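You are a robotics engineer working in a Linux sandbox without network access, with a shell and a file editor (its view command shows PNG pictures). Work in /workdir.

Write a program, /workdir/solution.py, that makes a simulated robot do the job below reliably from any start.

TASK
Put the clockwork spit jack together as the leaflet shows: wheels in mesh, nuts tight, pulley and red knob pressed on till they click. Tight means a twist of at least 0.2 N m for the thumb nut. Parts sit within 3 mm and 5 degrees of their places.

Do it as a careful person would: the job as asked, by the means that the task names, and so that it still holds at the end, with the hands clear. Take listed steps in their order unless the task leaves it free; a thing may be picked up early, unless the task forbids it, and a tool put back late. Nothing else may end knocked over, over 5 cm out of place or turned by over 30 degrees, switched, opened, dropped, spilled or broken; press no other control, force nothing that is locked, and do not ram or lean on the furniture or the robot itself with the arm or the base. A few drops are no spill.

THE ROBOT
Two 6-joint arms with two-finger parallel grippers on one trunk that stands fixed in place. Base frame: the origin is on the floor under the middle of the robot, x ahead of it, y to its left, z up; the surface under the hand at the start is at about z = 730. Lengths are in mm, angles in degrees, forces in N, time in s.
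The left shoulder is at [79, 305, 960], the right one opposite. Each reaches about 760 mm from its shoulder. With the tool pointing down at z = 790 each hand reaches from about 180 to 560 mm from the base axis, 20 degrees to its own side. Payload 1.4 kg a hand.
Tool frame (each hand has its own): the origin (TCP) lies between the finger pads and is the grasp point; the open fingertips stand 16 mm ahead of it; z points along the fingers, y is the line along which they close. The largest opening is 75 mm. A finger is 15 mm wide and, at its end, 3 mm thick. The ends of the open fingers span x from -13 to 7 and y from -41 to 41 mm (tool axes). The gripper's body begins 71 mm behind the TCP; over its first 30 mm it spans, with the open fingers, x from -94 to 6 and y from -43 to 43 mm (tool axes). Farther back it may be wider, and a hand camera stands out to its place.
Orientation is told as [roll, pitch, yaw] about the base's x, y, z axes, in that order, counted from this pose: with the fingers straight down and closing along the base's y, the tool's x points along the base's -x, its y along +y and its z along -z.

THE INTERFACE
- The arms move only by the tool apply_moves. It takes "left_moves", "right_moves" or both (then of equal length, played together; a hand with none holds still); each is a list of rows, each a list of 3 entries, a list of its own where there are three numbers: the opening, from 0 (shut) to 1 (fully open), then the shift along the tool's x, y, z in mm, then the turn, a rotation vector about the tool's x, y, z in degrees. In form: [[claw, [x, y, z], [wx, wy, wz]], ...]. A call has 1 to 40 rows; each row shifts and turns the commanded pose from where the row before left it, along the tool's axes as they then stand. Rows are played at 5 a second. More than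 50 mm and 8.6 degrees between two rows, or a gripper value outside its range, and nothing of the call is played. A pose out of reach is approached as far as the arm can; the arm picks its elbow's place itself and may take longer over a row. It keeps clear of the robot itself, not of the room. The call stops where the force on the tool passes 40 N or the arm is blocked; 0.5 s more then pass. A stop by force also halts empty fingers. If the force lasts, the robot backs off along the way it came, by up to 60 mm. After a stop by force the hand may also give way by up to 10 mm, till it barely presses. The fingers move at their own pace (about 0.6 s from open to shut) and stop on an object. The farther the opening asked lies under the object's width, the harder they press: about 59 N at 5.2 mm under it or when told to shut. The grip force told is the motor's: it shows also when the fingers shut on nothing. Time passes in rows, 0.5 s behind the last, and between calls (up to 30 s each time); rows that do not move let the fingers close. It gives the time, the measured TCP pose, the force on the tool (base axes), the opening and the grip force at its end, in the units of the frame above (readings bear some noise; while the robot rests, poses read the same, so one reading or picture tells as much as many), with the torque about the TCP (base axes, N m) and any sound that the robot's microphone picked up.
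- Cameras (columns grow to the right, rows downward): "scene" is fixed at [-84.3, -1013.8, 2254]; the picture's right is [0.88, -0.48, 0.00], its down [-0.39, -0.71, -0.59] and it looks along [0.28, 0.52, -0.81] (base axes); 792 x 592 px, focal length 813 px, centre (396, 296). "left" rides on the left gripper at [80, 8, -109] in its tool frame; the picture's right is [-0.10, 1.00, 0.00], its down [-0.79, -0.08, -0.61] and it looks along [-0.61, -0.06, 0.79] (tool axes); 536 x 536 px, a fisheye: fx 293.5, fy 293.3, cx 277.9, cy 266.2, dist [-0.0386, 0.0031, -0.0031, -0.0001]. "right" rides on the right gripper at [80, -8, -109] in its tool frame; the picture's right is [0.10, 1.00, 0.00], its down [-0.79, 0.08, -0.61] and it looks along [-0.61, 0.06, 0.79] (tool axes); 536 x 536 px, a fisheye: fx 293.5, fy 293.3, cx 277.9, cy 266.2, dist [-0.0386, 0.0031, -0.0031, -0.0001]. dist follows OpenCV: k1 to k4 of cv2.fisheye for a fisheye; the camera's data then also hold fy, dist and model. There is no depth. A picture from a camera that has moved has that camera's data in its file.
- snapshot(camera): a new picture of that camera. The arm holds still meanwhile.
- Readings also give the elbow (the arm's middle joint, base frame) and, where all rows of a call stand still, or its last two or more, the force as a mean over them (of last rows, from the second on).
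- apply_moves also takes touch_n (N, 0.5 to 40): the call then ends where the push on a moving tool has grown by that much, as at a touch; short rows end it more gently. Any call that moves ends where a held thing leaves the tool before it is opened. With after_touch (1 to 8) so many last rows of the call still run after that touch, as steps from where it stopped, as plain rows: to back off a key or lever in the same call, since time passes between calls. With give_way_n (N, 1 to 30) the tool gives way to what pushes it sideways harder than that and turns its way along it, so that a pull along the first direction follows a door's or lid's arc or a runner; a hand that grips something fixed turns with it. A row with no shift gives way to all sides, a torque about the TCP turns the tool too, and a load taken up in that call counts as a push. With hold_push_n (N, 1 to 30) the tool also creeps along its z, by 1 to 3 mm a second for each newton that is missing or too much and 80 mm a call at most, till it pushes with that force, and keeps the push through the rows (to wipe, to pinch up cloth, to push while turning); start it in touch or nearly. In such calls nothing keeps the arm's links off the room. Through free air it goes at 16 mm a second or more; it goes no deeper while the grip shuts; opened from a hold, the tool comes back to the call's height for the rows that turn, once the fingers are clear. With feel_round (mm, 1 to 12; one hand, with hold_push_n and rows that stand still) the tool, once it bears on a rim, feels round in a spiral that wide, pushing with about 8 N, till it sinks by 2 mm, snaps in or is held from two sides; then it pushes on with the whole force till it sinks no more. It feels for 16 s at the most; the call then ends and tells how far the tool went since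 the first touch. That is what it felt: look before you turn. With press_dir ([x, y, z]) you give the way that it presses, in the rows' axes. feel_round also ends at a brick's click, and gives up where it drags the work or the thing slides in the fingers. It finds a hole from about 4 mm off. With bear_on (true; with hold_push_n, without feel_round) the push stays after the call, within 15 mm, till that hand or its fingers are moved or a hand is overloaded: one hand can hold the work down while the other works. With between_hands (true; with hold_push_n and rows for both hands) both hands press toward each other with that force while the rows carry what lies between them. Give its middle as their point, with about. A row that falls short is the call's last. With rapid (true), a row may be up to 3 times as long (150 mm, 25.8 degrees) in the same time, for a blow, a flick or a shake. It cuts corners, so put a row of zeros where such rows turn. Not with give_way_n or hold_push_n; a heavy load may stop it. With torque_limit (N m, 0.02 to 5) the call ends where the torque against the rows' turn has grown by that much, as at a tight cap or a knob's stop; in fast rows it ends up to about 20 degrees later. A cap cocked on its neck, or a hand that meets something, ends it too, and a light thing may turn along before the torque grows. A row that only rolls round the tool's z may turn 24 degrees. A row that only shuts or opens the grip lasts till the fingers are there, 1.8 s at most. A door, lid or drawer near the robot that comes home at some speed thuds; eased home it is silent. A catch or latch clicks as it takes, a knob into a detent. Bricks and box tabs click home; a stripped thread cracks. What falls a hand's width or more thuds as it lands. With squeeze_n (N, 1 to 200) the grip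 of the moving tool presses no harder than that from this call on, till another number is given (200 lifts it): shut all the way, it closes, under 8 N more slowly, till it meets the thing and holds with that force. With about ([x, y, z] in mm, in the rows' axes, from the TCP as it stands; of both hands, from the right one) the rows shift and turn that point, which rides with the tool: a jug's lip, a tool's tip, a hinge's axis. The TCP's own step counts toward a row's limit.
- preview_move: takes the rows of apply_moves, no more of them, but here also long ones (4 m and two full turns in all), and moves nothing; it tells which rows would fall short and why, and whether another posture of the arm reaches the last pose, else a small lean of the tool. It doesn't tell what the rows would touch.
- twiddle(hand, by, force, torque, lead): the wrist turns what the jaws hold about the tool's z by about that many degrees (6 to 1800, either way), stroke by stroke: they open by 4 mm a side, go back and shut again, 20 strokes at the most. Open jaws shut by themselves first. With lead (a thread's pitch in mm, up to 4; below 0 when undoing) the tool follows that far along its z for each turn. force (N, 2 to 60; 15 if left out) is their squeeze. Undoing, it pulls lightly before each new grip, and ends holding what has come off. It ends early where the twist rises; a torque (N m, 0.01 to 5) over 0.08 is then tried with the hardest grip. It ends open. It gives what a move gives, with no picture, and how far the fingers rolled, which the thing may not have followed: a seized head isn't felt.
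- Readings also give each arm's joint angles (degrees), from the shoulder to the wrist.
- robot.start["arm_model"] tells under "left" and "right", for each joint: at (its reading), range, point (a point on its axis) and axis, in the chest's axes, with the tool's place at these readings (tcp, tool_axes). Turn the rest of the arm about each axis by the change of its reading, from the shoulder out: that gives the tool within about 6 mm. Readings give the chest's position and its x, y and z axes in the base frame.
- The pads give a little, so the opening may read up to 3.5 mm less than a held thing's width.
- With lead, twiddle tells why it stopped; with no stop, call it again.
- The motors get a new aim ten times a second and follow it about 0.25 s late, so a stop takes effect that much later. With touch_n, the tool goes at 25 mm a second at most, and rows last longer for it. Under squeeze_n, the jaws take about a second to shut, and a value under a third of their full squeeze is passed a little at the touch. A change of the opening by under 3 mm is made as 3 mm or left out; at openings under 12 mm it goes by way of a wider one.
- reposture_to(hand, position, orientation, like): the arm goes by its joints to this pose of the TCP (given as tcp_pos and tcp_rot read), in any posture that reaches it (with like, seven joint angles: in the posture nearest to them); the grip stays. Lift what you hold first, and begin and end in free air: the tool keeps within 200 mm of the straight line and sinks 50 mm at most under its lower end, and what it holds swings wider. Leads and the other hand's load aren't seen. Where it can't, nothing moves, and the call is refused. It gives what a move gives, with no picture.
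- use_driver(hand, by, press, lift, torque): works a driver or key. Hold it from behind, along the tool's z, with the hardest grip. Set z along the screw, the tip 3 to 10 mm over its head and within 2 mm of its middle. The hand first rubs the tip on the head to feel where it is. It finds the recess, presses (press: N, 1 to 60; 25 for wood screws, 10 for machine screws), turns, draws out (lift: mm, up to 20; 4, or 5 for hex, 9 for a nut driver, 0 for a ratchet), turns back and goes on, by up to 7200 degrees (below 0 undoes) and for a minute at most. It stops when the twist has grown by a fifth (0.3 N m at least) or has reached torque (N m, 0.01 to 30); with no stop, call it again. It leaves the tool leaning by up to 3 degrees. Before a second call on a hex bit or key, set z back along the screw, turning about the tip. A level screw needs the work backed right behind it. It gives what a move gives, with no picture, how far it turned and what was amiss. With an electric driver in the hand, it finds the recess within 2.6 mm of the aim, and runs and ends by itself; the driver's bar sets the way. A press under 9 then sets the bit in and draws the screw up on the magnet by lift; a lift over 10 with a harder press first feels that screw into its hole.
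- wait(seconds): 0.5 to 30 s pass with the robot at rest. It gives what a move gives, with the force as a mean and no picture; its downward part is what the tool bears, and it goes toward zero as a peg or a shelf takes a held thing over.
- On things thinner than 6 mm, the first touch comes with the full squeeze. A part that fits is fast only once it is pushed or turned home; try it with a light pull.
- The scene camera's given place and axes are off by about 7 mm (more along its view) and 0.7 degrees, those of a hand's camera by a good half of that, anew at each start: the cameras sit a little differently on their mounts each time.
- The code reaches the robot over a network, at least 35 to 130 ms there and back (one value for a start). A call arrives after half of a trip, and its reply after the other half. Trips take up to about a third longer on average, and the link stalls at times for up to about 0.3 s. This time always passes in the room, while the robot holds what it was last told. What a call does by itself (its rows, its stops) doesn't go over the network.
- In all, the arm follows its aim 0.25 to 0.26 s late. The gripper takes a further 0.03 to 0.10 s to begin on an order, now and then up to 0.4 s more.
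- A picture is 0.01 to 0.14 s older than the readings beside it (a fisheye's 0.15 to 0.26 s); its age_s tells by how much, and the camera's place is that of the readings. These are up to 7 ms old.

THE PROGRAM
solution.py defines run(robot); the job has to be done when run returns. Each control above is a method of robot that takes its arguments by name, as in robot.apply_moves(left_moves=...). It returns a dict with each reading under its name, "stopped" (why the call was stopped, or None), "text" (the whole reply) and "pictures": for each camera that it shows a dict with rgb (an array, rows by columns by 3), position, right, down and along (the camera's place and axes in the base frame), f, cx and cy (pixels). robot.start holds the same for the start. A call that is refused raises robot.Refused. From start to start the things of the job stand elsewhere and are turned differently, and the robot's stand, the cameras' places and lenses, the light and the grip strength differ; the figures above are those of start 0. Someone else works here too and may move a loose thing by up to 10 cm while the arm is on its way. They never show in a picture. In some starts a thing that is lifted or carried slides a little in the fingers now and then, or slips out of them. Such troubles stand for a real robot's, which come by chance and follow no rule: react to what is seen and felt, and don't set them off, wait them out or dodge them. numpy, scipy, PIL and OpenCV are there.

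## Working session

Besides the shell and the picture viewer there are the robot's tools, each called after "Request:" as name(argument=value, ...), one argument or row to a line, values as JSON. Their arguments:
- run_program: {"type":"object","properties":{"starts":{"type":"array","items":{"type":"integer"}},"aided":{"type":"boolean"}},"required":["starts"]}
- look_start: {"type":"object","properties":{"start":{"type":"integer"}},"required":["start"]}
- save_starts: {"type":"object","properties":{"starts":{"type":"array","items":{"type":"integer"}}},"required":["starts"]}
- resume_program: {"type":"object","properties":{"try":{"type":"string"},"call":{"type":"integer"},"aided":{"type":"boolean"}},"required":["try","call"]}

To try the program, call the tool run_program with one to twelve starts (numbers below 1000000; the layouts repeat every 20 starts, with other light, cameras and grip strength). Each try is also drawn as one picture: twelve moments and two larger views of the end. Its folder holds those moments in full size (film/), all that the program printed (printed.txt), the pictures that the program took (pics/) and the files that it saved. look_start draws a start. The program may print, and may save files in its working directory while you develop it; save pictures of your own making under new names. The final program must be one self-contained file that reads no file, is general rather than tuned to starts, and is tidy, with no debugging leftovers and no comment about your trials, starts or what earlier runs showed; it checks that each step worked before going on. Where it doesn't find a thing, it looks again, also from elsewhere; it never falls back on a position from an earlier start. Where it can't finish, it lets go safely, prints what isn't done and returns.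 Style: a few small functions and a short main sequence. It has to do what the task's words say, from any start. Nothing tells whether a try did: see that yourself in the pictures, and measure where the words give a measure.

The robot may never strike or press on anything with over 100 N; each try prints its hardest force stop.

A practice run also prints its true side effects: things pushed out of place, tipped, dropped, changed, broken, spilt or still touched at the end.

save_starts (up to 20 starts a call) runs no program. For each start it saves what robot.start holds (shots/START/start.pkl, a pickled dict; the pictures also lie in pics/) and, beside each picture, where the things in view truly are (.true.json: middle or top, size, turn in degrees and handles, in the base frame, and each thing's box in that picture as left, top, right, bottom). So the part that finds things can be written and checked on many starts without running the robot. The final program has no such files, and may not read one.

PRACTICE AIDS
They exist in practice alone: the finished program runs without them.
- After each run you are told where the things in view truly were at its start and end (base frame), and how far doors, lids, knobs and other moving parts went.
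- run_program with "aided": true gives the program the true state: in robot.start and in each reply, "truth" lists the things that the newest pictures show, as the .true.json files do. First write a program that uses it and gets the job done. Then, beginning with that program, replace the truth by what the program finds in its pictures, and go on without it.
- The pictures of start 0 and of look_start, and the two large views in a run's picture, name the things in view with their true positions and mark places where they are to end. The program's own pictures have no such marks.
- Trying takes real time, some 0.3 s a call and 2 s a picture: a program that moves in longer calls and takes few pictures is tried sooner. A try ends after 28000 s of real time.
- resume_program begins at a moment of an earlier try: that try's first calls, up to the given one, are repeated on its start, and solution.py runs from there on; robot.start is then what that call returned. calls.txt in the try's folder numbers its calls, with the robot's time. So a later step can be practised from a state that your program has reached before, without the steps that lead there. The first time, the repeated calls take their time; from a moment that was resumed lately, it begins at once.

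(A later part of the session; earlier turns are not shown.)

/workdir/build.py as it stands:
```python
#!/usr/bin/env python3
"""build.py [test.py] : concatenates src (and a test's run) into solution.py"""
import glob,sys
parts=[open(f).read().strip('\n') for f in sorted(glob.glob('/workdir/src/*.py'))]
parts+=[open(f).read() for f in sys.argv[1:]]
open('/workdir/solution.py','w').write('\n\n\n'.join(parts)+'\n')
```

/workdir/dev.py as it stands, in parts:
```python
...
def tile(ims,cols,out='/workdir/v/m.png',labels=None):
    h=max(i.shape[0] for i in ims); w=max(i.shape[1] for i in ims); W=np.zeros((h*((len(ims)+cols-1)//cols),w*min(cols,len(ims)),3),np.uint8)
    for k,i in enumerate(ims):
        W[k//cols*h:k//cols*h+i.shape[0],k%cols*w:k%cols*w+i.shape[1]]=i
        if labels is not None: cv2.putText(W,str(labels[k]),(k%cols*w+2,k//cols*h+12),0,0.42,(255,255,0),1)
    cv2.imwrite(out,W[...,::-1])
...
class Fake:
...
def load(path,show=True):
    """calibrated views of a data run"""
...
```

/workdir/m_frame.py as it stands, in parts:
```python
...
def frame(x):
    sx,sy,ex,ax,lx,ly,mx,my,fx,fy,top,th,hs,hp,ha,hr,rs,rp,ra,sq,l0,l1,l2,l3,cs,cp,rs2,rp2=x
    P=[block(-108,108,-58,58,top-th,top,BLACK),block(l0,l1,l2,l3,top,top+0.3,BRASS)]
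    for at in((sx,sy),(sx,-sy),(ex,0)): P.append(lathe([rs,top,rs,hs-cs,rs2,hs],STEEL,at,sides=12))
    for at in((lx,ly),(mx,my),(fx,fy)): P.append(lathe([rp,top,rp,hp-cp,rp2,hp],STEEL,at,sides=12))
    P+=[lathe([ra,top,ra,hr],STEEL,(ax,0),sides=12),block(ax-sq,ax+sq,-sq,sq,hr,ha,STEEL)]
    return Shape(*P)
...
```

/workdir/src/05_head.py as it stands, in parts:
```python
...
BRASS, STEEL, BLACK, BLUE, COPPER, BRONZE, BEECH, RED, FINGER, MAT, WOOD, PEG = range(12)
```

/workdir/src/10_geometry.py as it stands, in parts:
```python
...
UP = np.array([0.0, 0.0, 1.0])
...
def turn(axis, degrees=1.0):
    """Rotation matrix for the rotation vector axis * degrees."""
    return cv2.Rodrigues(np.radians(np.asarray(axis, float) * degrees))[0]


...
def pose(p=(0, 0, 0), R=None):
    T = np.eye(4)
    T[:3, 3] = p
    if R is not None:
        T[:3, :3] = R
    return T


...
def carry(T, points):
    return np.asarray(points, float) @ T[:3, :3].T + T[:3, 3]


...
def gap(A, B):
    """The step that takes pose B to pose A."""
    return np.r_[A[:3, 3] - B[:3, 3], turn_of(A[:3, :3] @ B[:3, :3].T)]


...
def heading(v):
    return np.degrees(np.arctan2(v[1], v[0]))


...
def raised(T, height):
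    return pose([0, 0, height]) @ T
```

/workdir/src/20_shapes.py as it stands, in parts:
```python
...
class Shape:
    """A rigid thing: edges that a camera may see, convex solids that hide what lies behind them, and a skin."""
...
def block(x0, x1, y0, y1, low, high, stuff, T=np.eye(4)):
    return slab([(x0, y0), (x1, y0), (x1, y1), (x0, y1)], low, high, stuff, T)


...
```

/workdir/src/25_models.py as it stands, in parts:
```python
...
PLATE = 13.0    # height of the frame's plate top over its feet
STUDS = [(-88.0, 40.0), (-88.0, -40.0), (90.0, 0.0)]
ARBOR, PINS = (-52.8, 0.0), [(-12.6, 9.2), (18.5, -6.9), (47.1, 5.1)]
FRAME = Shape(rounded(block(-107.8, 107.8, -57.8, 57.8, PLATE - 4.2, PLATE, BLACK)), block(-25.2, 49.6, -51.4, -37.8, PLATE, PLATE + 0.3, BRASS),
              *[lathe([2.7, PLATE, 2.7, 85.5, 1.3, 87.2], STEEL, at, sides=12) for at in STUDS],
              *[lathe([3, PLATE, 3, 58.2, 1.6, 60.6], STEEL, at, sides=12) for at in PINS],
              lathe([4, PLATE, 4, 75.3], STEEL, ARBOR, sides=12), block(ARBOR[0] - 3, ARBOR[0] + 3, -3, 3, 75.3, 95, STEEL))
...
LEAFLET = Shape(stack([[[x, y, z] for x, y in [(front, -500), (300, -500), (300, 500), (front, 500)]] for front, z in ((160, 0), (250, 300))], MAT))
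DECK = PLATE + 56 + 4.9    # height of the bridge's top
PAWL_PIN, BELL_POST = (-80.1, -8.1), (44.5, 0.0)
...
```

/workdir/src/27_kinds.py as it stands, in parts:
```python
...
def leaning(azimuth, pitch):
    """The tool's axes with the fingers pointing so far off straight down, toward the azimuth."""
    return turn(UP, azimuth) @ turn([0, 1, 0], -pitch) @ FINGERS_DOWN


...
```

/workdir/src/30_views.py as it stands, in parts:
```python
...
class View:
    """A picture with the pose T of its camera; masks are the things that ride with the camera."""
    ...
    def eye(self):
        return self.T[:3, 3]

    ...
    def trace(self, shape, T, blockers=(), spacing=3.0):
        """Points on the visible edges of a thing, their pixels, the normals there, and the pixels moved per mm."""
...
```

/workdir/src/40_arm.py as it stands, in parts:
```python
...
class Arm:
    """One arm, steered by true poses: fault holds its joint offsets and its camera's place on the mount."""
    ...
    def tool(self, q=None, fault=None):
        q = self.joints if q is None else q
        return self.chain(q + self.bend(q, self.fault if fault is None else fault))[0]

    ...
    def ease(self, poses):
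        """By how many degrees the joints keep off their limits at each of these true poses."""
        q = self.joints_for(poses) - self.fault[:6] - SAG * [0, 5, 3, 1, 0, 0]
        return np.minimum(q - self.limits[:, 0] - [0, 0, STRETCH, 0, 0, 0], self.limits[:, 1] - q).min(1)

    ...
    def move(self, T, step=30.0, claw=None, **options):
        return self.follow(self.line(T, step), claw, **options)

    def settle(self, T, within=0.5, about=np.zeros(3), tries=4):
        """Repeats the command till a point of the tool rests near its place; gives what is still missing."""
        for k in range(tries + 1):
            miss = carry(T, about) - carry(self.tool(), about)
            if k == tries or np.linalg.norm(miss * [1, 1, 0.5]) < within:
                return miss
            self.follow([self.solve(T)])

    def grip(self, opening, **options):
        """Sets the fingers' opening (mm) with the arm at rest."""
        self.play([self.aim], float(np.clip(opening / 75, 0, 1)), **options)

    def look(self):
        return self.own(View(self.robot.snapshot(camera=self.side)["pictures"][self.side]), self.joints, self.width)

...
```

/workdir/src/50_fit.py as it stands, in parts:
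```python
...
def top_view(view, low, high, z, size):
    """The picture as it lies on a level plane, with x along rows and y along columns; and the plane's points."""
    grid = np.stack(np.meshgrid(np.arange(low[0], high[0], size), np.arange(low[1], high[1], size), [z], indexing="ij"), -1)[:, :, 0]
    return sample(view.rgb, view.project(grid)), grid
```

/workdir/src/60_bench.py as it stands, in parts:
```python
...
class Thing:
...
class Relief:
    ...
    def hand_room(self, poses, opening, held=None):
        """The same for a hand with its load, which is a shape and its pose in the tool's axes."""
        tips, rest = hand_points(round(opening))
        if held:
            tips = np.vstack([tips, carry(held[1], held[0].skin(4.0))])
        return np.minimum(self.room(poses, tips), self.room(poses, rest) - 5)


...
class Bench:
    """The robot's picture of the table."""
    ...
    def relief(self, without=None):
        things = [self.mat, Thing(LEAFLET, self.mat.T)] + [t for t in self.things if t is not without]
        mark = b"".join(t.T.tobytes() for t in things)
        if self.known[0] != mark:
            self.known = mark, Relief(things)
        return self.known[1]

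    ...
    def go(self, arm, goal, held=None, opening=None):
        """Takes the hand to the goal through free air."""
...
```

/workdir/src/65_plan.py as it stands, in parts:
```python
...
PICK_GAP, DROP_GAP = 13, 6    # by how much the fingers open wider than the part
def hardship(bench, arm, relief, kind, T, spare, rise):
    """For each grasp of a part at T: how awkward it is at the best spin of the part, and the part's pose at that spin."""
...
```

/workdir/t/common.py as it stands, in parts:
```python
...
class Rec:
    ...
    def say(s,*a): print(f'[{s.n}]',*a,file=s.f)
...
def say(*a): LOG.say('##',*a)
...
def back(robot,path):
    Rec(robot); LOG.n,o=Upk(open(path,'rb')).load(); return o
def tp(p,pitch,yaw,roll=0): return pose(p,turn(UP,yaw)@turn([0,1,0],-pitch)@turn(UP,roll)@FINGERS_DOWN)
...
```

Request:
run_program(
  starts=[13],
  aided=true,
)

```text
start 13: the program ran to its end; ended at 170 s after 63 calls; force stops 0; side effects: none; picture: runs/011_start13/film.png
truly, at the start (base frame, mm): jack frame middle [506.0, -23.0, 790.0], turned -90.0 degrees; spring barrel middle [489.0, 155.0, 769.0], turned -90.0 degrees; large wheel middle [469.0, 247.0, 777.0], turned -90.0 degrees; small wheel middle [584.0, 221.0, 769.0], turned 133.0 degrees; fan fly middle [416.0, 355.0, 769.0], turned 105.0 degrees; steel pillar middle [401.0, 202.0, 770.0], turned 177.0 degrees; steel pillar middle [460.0, 414.0, 770.0], turned 67.0 degrees; steel pillar middle [474.0, 335.0, 770.0], turned -135.0 degrees; brass bridge middle [534.0, -349.0, 776.0], turned -90.0 degrees; ratchet middle [557.0, 315.0, 746.0], turned -61.0 degrees; steel pawl middle [555.0, 374.0, 746.0], turned 53.0 degrees; winding key middle [426.0, -473.0, 751.0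], turned -156.0 degrees; bronze bell middle [466.0, -193.0, 757.0], turned -90.0 degrees; thumb nut middle [359.0, -430.0, 740.0], turned -80.0 degrees; thumb nut middle [358.0, -108.0, 740.0], turned 75.0 degrees; thumb nut middle [383.0, 22.0, 749.0], turned -4.0 degrees
truly, at the end (base frame, mm): jack frame middle [506.0, -23.0, 790.0], turned -90.0 degrees; spring barrel middle [489.0, 155.0, 769.0], turned -90.0 degrees; large wheel middle [469.0, 247.0, 777.0], turned -90.0 degrees; small wheel middle [584.0, 221.0, 769.0], turned 133.0 degrees; fan fly middle [416.0, 355.0, 769.0], turned 105.0 degrees; steel pillar middle [401.0, 202.0, 770.0], turned 177.0 degrees; steel pillar middle [460.0, 414.0, 770.0], turned 67.0 degrees; steel pillar middle [474.0, 335.0, 770.0], turned -135.0 degrees; brass bridge middle [534.0, -349.0, 776.0], turned -90.0 degrees; ratchet middle [557.0, 315.0, 746.0], turned -61.0 degrees; winding key middle [426.0, -473.0, 751.0], turned -156.0 degrees; bronze bell middle [466.0, -193.0, 757.0], turned -90.0 degrees; thumb nut middle [359.0, -430.0, 740.0], turned -80.0 degrees; thumb nut middle [358.0, -108.0, 740.0], turned 75.0 degrees; thumb nut middle [383.0, 22.0, 749.0], turned -4.0 degrees; boxwood pulley middle [393.0, -251.0, 748.0], turned 127.0 degrees
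```

```bash
cd /workdir; tail -42 runs/011_start13/log.txt | cut -c1-170
```

```text
[33] apply r 40  [388.9, -88.1, 920.9] F [2.2, 1.1, 0.9] M [0.04, 0.05, -0.03] w 15.3 0.0 
[34] apply r 7  [375.4, -96.7, 922.3] F [1.1, 0.4, 0.1] M [0.0, 0.05, 0.03] w 15.3 0.1 
[36] apply r 32  [452.3, -7.6, 875.9] F [-0.9, -1.2, -0.9] M [-0.02, -0.01, 0.04] w 15.3 0.1 
[38] apply r 21  [408.6, -76.1, 1030.7] F [-1.8, -1.8, -2.7] M [-0.01, -0.04, 0.02] w 15.3 0.2 
[40] apply r 34  [302.4, -471.5, 933.9] F [1.4, -0.4, 0.4] M [0.0, 0.02, -0.07] w 15.3 0.1 
[40] ## calib [3.6 5.6 2.7 9.2 6.4 9.9 0.7 6.6 0.3 4.6 1.9 4. ] 16
[40] ## checkpoint cal
[41] apply l 40  [509.3, -18.2, 894.5] F [-2.3, 1.9, -0.9] M [-0.01, -0.02, -0.04] w 53.5 0.1 
[42] apply l 6  [503.3, -35.9, 860.6] F [0.6, -0.3, 0.9] M [0.0, 0.02, -0.02] w 53.5 0.1 
[43] apply l 5  [515.0, -36.5, 802.1] F [0.0, -1.8, 1.1] M [0.12, 0.12, 0.06] w 53.5 0.0 
[44] apply l 1  [515.6, -37.0, 801.7] F [-0.7, -1.5, 3.9] M [0.28, 0.06, -0.03] w 53.5 0.1 
[45] apply l 1  [515.7, -37.0, 801.8] F [1.3, -1.3, 3.4] M [0.27, 0.08, 0.01] w 53.5 0.1 
[46] apply l 1  [515.7, -37.0, 801.8] F [0.9, -1.2, 3.4] M [0.34, 0.07, -0.04] w 53.5 0.1 
[47] apply l 1  [515.7, -37.0, 801.8] F [0.7, -1.9, 3.9] M [0.27, 0.07, -0.04] w 53.5 0.0 
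[47] ## [-8.7  5.4 -9.3]
[48] apply l 1 {'squeeze_n': 60} [506.9, -29.0, 788.7] F [-0.5, -0.1, 1.0] M [-0.03, -0.03, 0.01] w 0.0 44.3 
[49] apply l 1  [508.2, -38.9, 795.9] F [-2.0, 2.3, 0.0] M [0.0, -0.05, 0.02] w 0.0 44.6 
[49] ## 3 [ 3.4 -4.2  3.2 -0.9 -0.8 -0. ] [-2.   2.3  0. ]
[50] apply l 1  [518.7, -40.4, 803.1] F [0.4, -0.3, -1.5] M [0.01, -0.01, 0.0] w 0.0 44.4 
[50] ## 6 [11.9 -8.3  9.9 -1.8 -2.9 -0.1] [ 0.4 -0.3 -1.5]
[51] apply l 1  [528.0, -46.4, 819.5] F [-1.7, 0.8, -0.8] M [0.0, -0.02, -0.01] w 0.0 44.9 
[51] ## 9 [ 21.3 -14.4  25.7  -3.8  -5.3   0.1] [-1.7  0.8 -0.8]
[52] apply l 3  [538.7, -58.1, 846.0] F [0.3, 1.0, -0.9] M [-0.01, -0.02, 0.01] w 0.0 44.9 
[52] ## 12 [ 34.4 -23.6  51.2  -6.5  -9.2   0.1] [ 0.3  1.  -0.9]
[53] apply l 7  [540.2, -63.3, 875.5] F [1.1, -2.5, -0.2] M [-0.02, -0.02, 0.0] w 0.0 44.7 
[53] ## [0, 0, 15] [ 37.1 -27.9  65.4  -7.7 -10.7  -0.2] [ 1.1 -2.5 -0.2]
[54] apply l 8  [542.1, -58.1, 896.8] F [-2.6, 0.9, 0.7] M [0.0, -0.04, 0.0] w 0.0 44.8 
[54] ## [0, 0, 30] [ 36.8 -25.8  71.7  -7.6 -11.3   0.1] [-2.6  0.9  0.7]
[55] apply l 11  [604.4, -35.1, 904.1] F [-6.1, 3.0, -2.0] M [0.0, -0.08, 0.05] w 0.0 44.4 
[55] ## [58, 20, 30] [ 39.5 -21.9  78.9  -7.2 -12.2  -0.1] [-6.1  3.  -2. ]
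[56] apply l 13  [604.3, -39.8, 893.3] F [0.8, 0.6, 0.0] M [0.03, 0.03, -0.02] w 0.0 44.1 
[56] ## [58, 20, 15] [ 41.6 -23.   83.   -7.4 -12.7  -0.1] [0.8 0.6 0. ]
[57] apply l 13  [605.6, -43.5, 880.8] F [-1.2, 0.5, 0.8] M [-0.03, -0.03, 0.0] w 0.0 44.7 
[57] ## [58, 20, 0] [ 43.  -26.6  85.4  -7.5 -13.1   0. ] [-1.2  0.5  0.8]
[58] apply l 5  [597.5, -33.0, 857.8] F [2.1, -2.7, 0.9] M [0.0, 0.05, -0.02] w 0.0 44.4 
[58] ## 8 [ 32.1 -19.7  63.1  -5.5  -9.5   0. ] [ 2.1 -2.7  0.9]
[59] apply l 3  [579.7, -19.1, 818.6] F [-4.6, 3.3, 1.6] M [-0.01, -0.05, 0.04] w 0.0 44.4 
[59] ## 4 [13.4 -6.1 25.2 -2.1 -3.9 -0.1] [-4.6  3.3  1.6]
[60] apply l 1  [565.6, -15.2, 795.4] F [-5.0, 2.8, 0.0] M [0.02, -0.05, -0.02] w 0.0 44.6 
[60] ## 0 [ 0.9  0.8  2.8 -0.1 -0.3  0.1] [-5.   2.8  0. ]
[61] apply l 1  [565.6, -14.3, 795.0] F [0.6, 0.2, -0.4] M [-0.05, -0.02, 0.0] w 52.9 0.0 
[62] apply l 3  [563.5, -15.5, 852.5] F [1.8, -1.7, -0.9] M [-0.06, -0.03, -0.01] w 52.9 0.0 
```

View /workdir/runs/011_start13/film.png

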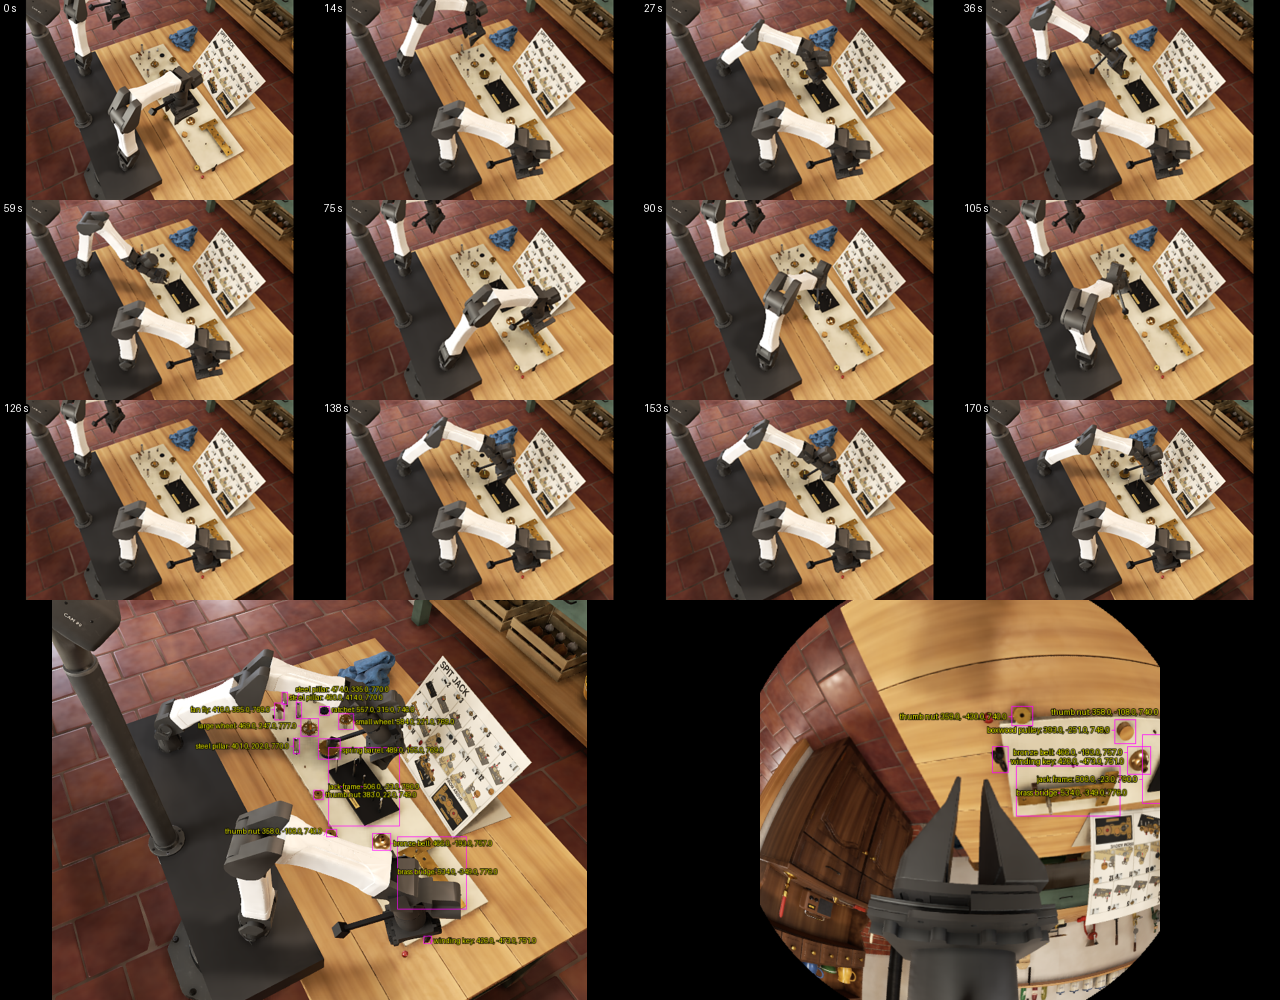

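```bash
cd /workdir && cat > t/e1.py <<'E'
def run(robot):
    B=back(robot,'/workdir/runs/011_start13/cal.pk'); L,R=B.arms; F=B.frame.T
    mid=np.r_[np.mean(PINS[:2],0),47]; yaw=heading(F[:3,:3]@np.r_[np.subtract(PINS[1],PINS[0]),0])+90
    T=tp(carry(F,mid),20,yaw); say(B.relief().hand_room(T[None],48)); B.go(L,raised(T,70),opening=48); L.move(T,15); say(L.settle(T,1))
    L.grip(0,squeeze_n=60); assert L.width>30
    for f in (3,6,9,12):
        L.load=f*UP,np.zeros(3); L.move(T); say(f,gap(L.tool(),T),L.force)
    for d in ([0,0,15],[0,0,30],[30,60,30],[30,60,15],[30,60,0]):
        G=pose(d)@T; L.move(G,10); say(d,gap(L.tool(),G),L.force)
    for f in (8,4,0):
        L.load=f*UP,np.zeros(3); L.move(G); say(f,gap(L.tool(),G),L.force)
    L.grip(48); L.move(raised(L.tool(),60)); L.look()
E
python3 build.py t/common.py t/e1.py
```

```text
(no output)
```

Request:
resume_program(
  try="011_start13",
  call=40,
  aided=true,
)

```text
start 13: the program ran to its end; ended at 159 s after 20 calls; force stops 0; side effects: none; picture: runs/012_start13/film.png
truly, at the start (base frame, mm): jack frame middle [506.0, -23.0, 790.0], turned -90.0 degrees; spring barrel middle [489.0, 155.0, 769.0], turned -90.0 degrees; large wheel middle [469.0, 247.0, 777.0], turned -90.0 degrees; small wheel middle [584.0, 221.0, 769.0], turned 133.0 degrees; fan fly middle [416.0, 355.0, 769.0], turned 105.0 degrees; steel pillar middle [401.0, 202.0, 770.0], turned 177.0 degrees; steel pillar middle [460.0, 414.0, 770.0], turned 67.0 degrees; steel pillar middle [474.0, 335.0, 770.0], turned -135.0 degrees; brass bridge middle [534.0, -349.0, 776.0], turned -90.0 degrees; ratchet middle [557.0, 315.0, 746.0], turned -61.0 degrees; steel pawl middle [555.0, 374.0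, 746.0], turned 53.0 degrees; winding key middle [426.0, -473.0, 751.0], turned -156.0 degrees; bronze bell middle [466.0, -193.0, 757.0], turned -90.0 degrees; thumb nut middle [359.0, -430.0, 740.0], turned -80.0 degrees; thumb nut middle [358.0, -108.0, 740.0], turned 75.0 degrees; thumb nut middle [383.0, 22.0, 749.0], turned -4.0 degrees
truly, at the end (base frame, mm): jack frame middle [539.0, 22.0, 790.0], turned -90.0 degrees; spring barrel middle [489.0, 157.0, 769.0], turned -85.0 degrees; large wheel middle [469.0, 247.0, 777.0], turned -90.0 degrees; small wheel middle [584.0, 221.0, 769.0], turned 133.0 degrees; fan fly middle [416.0, 355.0, 769.0], turned 105.0 degrees; steel pillar middle [401.0, 202.0, 770.0], turned 177.0 degrees; steel pillar middle [460.0, 414.0, 770.0], turned 67.0 degrees; steel pillar middle [474.0, 335.0, 770.0], turned -135.0 degrees; brass bridge middle [534.0, -349.0, 776.0], turned -90.0 degrees; ratchet middle [557.0, 315.0, 746.0], turned -61.0 degrees; steel pawl middle [555.0, 374.0, 746.0], turned 53.0 degrees; winding key middle [426.0, -473.0, 751.0], turned -156.0 degrees; bronze bell middle [466.0, -193.0, 757.0], turned -90.0 degrees; thumb nut middle [359.0, -430.0, 740.0], turned -80.0 degrees; thumb nut middle [358.0, -108.0, 740.0], turned 76.0 degrees; thumb nut middle [383.0, 22.0, 749.0], turned -5.0 degrees
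```

```bash
cd /workdir; cat runs/012_start13*/log.txt | cut -c1-170 | grep -v '\] apply.*\] F.*w 4[01]'
```

```text
[40] ## [-5.]
[41] apply l 40  [545.0, 138.9, 922.7] F [-5.2, 1.8, -2.4] M [0.03, -0.03, -0.01] w 47.5 0.0 
[42] apply l 23  [504.5, -36.4, 863.1] F [3.5, -3.3, 1.7] M [-0.04, 0.01, 0.0] w 47.5 0.1 
[43] apply l 5  [509.6, -31.5, 796.1] F [1.5, 0.8, 1.0] M [0.01, 0.04, 0.0] w 47.5 0.0 
[44] apply l 1  [505.7, -33.2, 792.6] F [-1.7, 1.1, 0.8] M [0.03, 0.04, -0.01] w 47.5 0.1 
[44] ## [-0.2 -0.9  0.7]
[46] ## 3 [-0.5 -0.3 -0.8 -0.3  0.2 -0. ] [-6.1  4.4 -2.1]
[47] ## 6 [-0.  -0.6  0.3 -0.3  0.  -0. ] [-3.9  4.1 -5.6]
[48] ## 9 [ 0.1 -0.8  0.8 -0.3 -0.1 -0.1] [-3.5  4.4 -8.2]
[49] ## 12 [ 0.4 -0.6  1.8 -0.2 -0.2 -0. ] [ -7.9   6.1 -11. ]
[50] ## [0, 0, 15] [-0.8  0.1 -4.   0.1  0.2 -0. ] [  2.   -2.1 -13. ]
[51] ## [0, 0, 30] [ 1.1 -1.2 -6.1 -0.1 -0.2 -0.1] [  8.3  -5.5 -13.5]
[52] ## [30, 60, 30] [ -6.8 -18.   -7.7  -3.1   0.8  -0.5] [  4.3  -7.  -13.6]
[53] ## [30, 60, 15] [  1.1 -11.6   1.   -2.9  -0.5  -0.2] [  2.7  -3.8 -12.7]
[54] ## [30, 60, 0] [  2.9 -11.3   7.9  -2.8  -1.   -0.1] [ -1.1  -2.4 -10.6]
[55] ## 8 [ 4.  -9.6  4.3 -2.  -1.   0. ] [-5.9 -0.5 -8.5]
[56] ## 4 [ 4.1 -9.5  1.4 -1.6 -1.2 -0.2] [ 3.4 -7.4 -3.4]
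[57] ## 0 [ 3.4 -9.6 -0.3 -1.4 -1.3 -0.4] [ 4.6 -6.7 -1.1]
[58] apply l 1  [540.2, 11.0, 794.3] F [-1.6, -1.0, 0.5] M [0.0, 0.0, -0.01] w 47.5 0.1 
[59] apply l 3  [540.5, 18.5, 849.1] F [-2.6, 1.2, -0.2] M [-0.02, 0.02, 0.0] w 47.5 0.0 
```

```bash
cd /workdir
cat > _t.py <<'E'
from dev import *
ims=[]
for s in (0,1,4,5,6,7,8,10,11,13,15,16):
    st=pickle.load(open(f'shots/{s}/start.pkl','rb')); v=View(st['pictures']['scene'])
    br=[t for c in ['scene','left','right'] for t in json.load(open(f'shots/{s}/pics/000_{c}.true.json'))['things'] if 'bridge' in t['name']][0]['centre']
    mx,my=br[0]-41,br[1]+324
    im,_=top_view(v,(mx-450,my-700),(mx+250,my+700),730,2.5); im=im.copy()
    for x in (-300,-124): im[int((x+450)/2.5),::3]=(0,255,0)
    for y in (-600,-444,444,600): im[::3,int((y+700)/2.5)]=(0,255,0)
    cv2.circle(im,(int((700-my)/2.5),int((60-mx+450)/2.5)),4,(255,0,255),-1)
    ims.append(im[::-1,::-1])
tile(ims,3,labels=(0,1,4,5,6,7,8,10,11,13,15,16))
E
python3 _t.py
```

```text
(no output)
```

View /workdir/v/m.png

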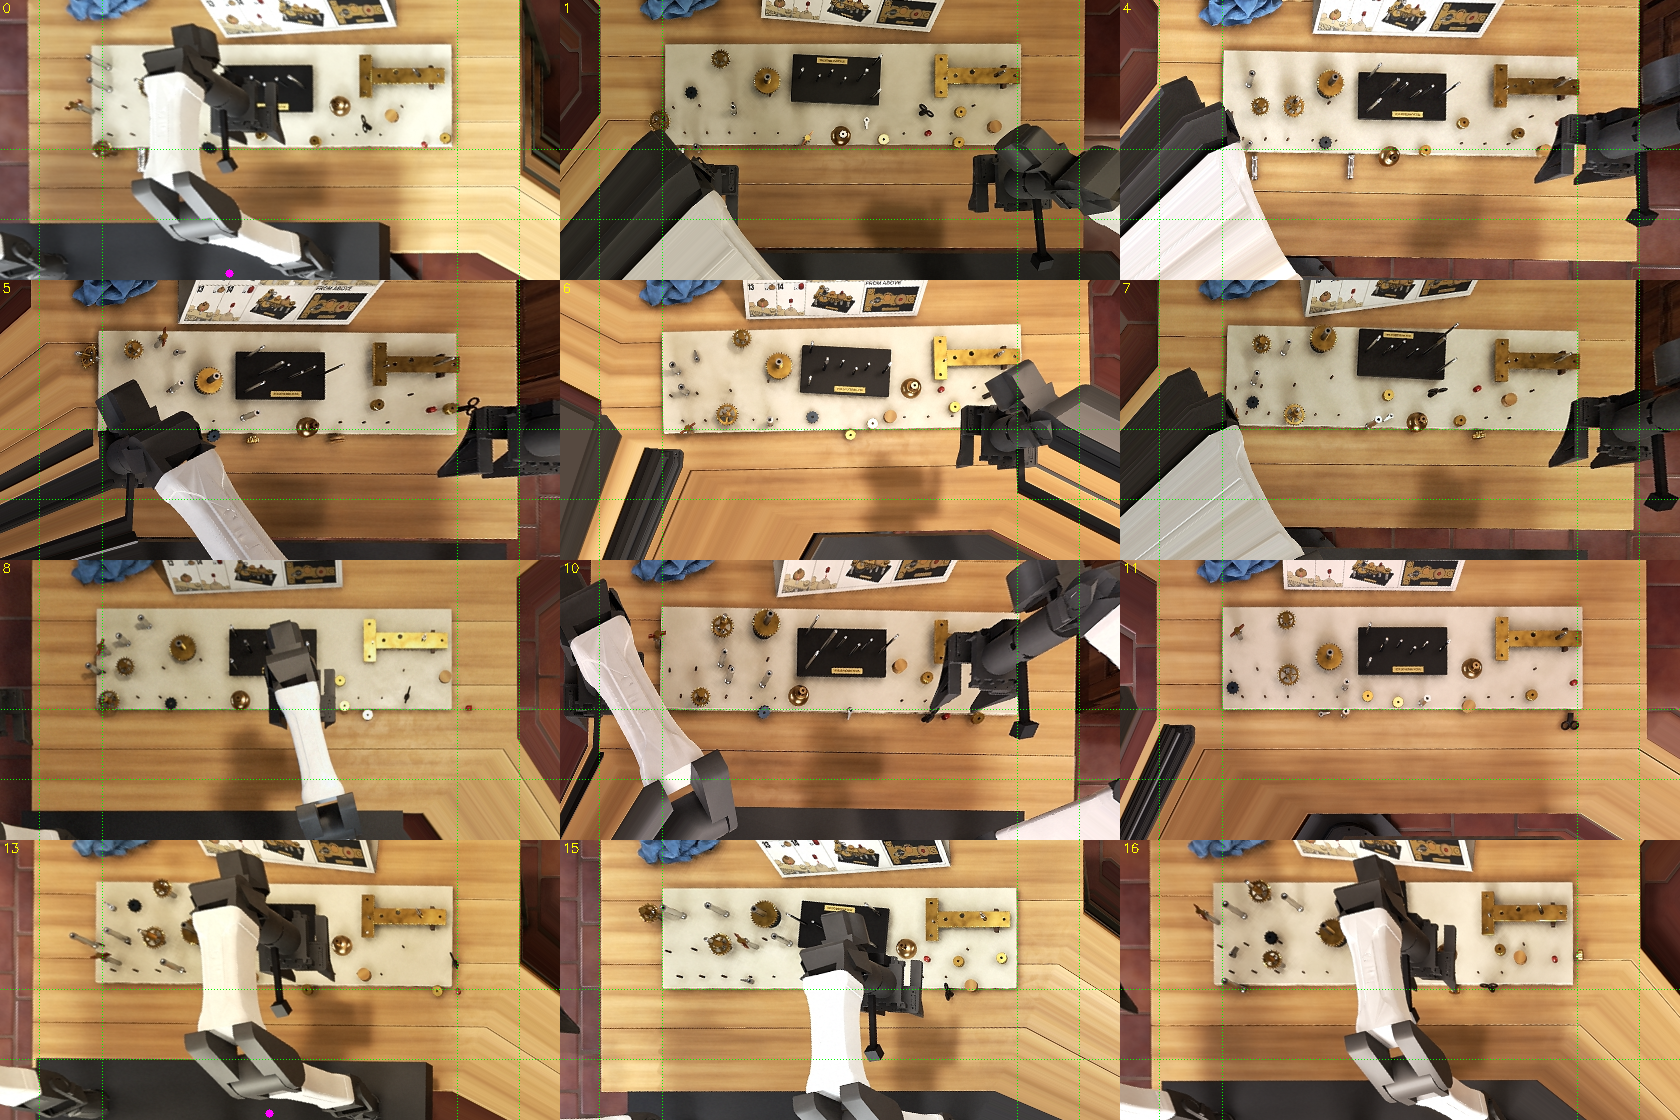

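```bash
cd /workdir && cat > _t.py <<'E'
from dev import *
P=Shape(block(-100,150,-380,380,830,893,BLACK))
ims=[]
for s in (0,2,13,12):
    st=pickle.load(open(f'shots/{s}/start.pkl','rb')); v=View(st['pictures']['scene']); im=(255*(v.rgb/255)**.6).astype(np.uint8)
    for p in v.trace(P,np.eye(4),spacing=5)[1]: cv2.circle(im,tuple(p.astype(int)),1,(0,255,0),-1)
    ims.append(im)
print(st['arm_model']['left']['point'][:2])
tile(ims,2)
E
python3 _t.py
```

```text
[[60.0, 300.0, -40.9], [76.7, 311.0, 0.0]]
```

View /workdir/v/m.png

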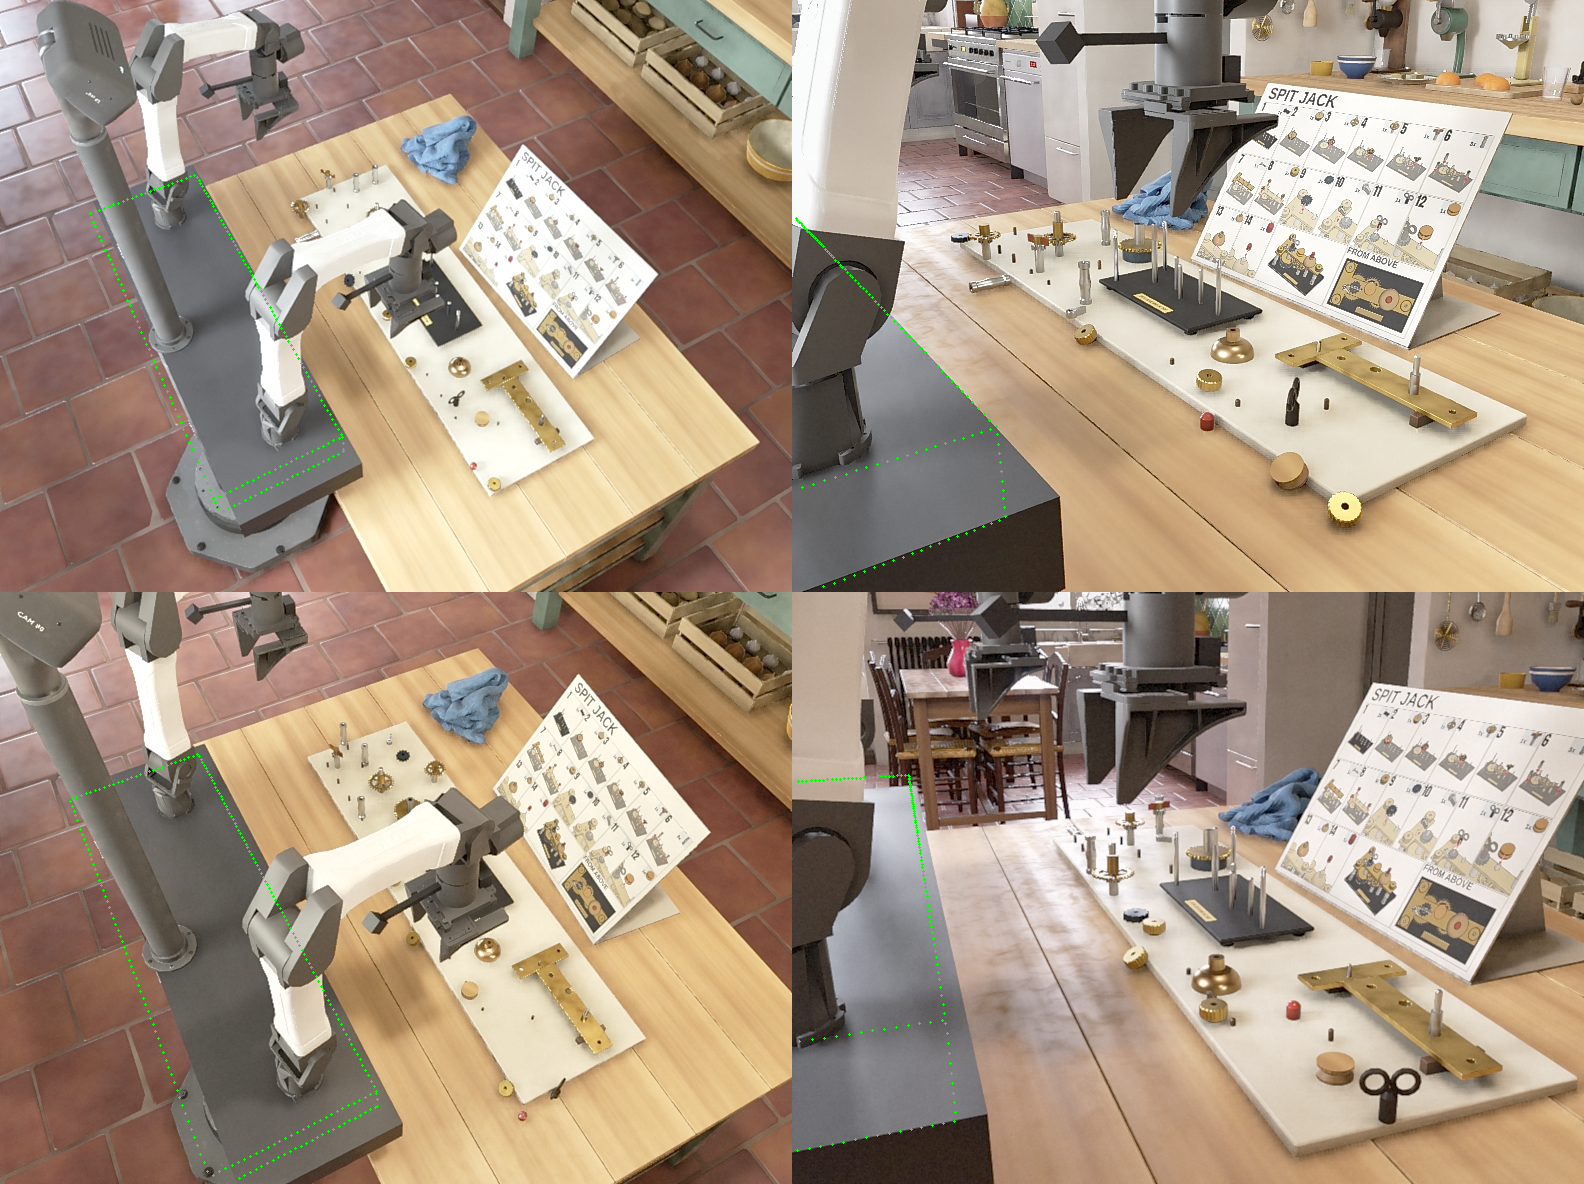

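```bash
cd /workdir && python3 - <<'E'
s=open('src/25_models.py').read()
s=s.replace('DECK =','PLATFORM = Shape(block(140, 164, -440, 440, 800, 895, BLACK))    # the front of the robot\'s own\nDECK =')
open('src/25_models.py','w').write(s)
s=open('src/60_bench.py').read()
s=s.replace("Thing(LEAFLET, self.mat.T)]","Thing(LEAFLET, self.mat.T), Thing(PLATFORM, pose())]")
open('src/60_bench.py','w').write(s)
E
cat > _t.py <<'E'
from dev import *
st=pickle.load(open('shots/0/start.pkl','rb'))
B=Bench(Fake(st))
def S(xy,z,yaw=0): return pose([*xy,z],turn(UP,yaw))
seats=[(barrel,[S(ARBOR,PLATE)],85),(large_wheel,[S(PINS[0],PLATE)],55),(small_wheel,[S(PINS[1],PLATE)],55),(fly,[S(PINS[2],PLATE,a) for a in range(0,180,15)],55)]+[(pillar,[S(s,PLATE)],80) for s in STUDS]+[(bridge,[S((0,0),PLATE+56)],35)]+[(nut,[S(s,DECK)],20) for s in STUDS]+[(ratchet,[S(ARBOR,DECK)],30),(pawl,[S(PAWL_PIN,DECK,-25)],20),(key,[S(ARBOR,DECK+9)],20),(pulley,[S(PINS[0],DECK+1)],20),(bell,[S(BELL_POST,DECK+2)],45),(knob,[S(BELL_POST,DECK+32)],20)]
for x,y,z,yaw in [(295,0,730,-90),(330,0,730,-90),(380,0,730,-90),(380,0,730,90),(476,0,742,-90),(506,0,742,-90)]:
    F=pose([x,y,z],turn(UP,yaw)); B.mat.T=pose([x+195 if z==730 else 493,y,742]); B.things=[Thing(FRAME,F)]; out=''; t=time.time()
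    for k,Ts,rise in seats:
        rl=B.relief(); out+=f' {k.name[:3]}:'
        for a in B.arms:
            c=np.min([hardship(B,a,rl,k,F@T,DROP_GAP,rise)[0] for T in Ts],0); P=[round(np.degrees(np.arctan2(-g.T[2,0],-g.T[2,2]))) for g,cc in zip(k.grasps,c) if cc<3]
            out+=f'{min(P)}..{max(P)}' if P else '-'
            if k is nut:
                best=(0,0)
                for p in (0,10,20,30,40):
                    Ts_=np.array([pose(carry(F@Ts[0],[0,0,12]),leaning(az,p))@pose([-1,0,-9]) for az in range(-180,180,5)]); ok=(a.ease(Ts_)>5)&(rl.hand_room(Ts_,33)>2)
                    r=max(len(z_) for z_ in ''.join('1' if o else '0' for o in np.r_[ok,ok]).split('0'))*5; best=max(best,(r,p))
                out+=str(best)
            out+='/' if a.side=='left' else ''
        B.things.append(Thing(k.shape,F@Ts[0]))
    print(x,y,yaw,out,'\n')
E
python3 _t.py
```

```text
295 0 -90  spr:-20..60/-40..60 lar:-40..50/-50..70 sma:-10..40/-30..60 fly:-40..50/-50..40 pil:-50..60/-50..60 pil:-60..60/-10..60 pil:-20..60/-60..60 bri:-20..60/-10..40 thu:-50..70(240, 0)/-50..70(235, 0) thu:-50..70(175, 0)/-20..70(160, 0) thu:-30..40(210, 0)/-50..70(110, 20) rat:-20..50/-30..50 paw:10..60/0..30 key:-20..70/0..50 pul:-20..40/-50..50 bel:-40..60/-50..70 red:-40..60/-50..70 

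330 0 -90  spr:-40..60/-30..60 lar:-40..50/-50..70 sma:-40..40/-30..60 fly:-30..50/-50..40 pil:-50..60/-50..60 pil:-60..60/-10..60 pil:-30..60/-60..60 bri:-10..60/-10..40 thu:-50..70(235, 0)/-50..70(230, 10) thu:-50..70(240, 0)/-20..70(235, 0) thu:-30..40(225, 10)/-50..70(220, 20) rat:-30..50/-20..50 paw:10..60/0..30 key:-20..70/0..50 pul:-20..40/-50..50 bel:-40..70/-50..70 red:-40..70/-50..70 

380 0 -90  spr:-60..60/50..60 lar:-50..70/-50..70 sma:-50..60/-50..60 fly:-50..60/-30..60 pil:-50..60/-50..60 pil:-60..60/-30..60 pil:-50..60/-60..60 bri:-10..60/0..40 thu:-50..70(235, 0)/-50..70(165, 30) thu:-50..70(240, 0)/-40..70(235, 0) thu:-50..70(225, 10)/-50..70(220, 20) rat:-40..60/-20..60 paw:-40..60/10..30 key:-10..70/10..50 pul:-10..40/-30..50 bel:-50..70/-50..70 red:-50..70/-50..70 

380 0 90  spr:-50..60/-60..60 lar:-50..70/-50..70 sma:-50..60/-50..60 fly:-50..60/-50..60 pil:-30..60/-60..60 pil:-50..60/-50..60 pil:-60..60/-50..60 bri:0..40/-10..60 thu:-40..70(235, 0)/-50..70(240, 0) thu:-50..70(165, 30)/-50..70(235, 0) thu:-50..70(170, 20)/-50..70(195, 10) rat:-20..60/-30..60 paw:10..40/0..60 key:0..50/-10..70 pul:-10..70/-50..70 bel:-50..70/-50..70 red:-50..70/-50..70 

476 0 -90  spr:-60..70/50..70 lar:-50..70/-40..70 sma:-50..70/-50..70 fly:-50..70/-20..70 pil:-60..60/40..60 pil:-60..70/-60..70 pil:-60..70/-60..70 bri:10..60/20..40 thu:-50..70(225, 10)/30..70(70, 40) thu:-50..70(235, 0)/-50..70(150, 30) thu:-50..70(50, 40)/-50..70(220, 20) rat:-10..60/20..60 paw:-40..60/30..30 key:-50..70/30..50 pul:10..40/20..50 bel:-50..70/-50..70 red:-50..70/-50..70 

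506 0 -90  spr:-60..60/50..60 lar:-50..70/-40..70 sma:-50..60/-50..60 fly:-50..60/-20..60 pil:-60..60/40..60 pil:-60..70/-60..70 pil:-50..60/-60..60 bri:20..60/30..40 thu:-50..70(160, 40)/40..70(60, 40) thu:-50..70(240, 0)/-50..70(120, 40) thu:-50..70(40, 40)/-50..70(215, 20) rat:20..60/30..70 paw:-40..60/- key:-50..70/40..50 pul:20..40/30..50 bel:-50..70/-50..70 red:-50..70/-50..70 
```

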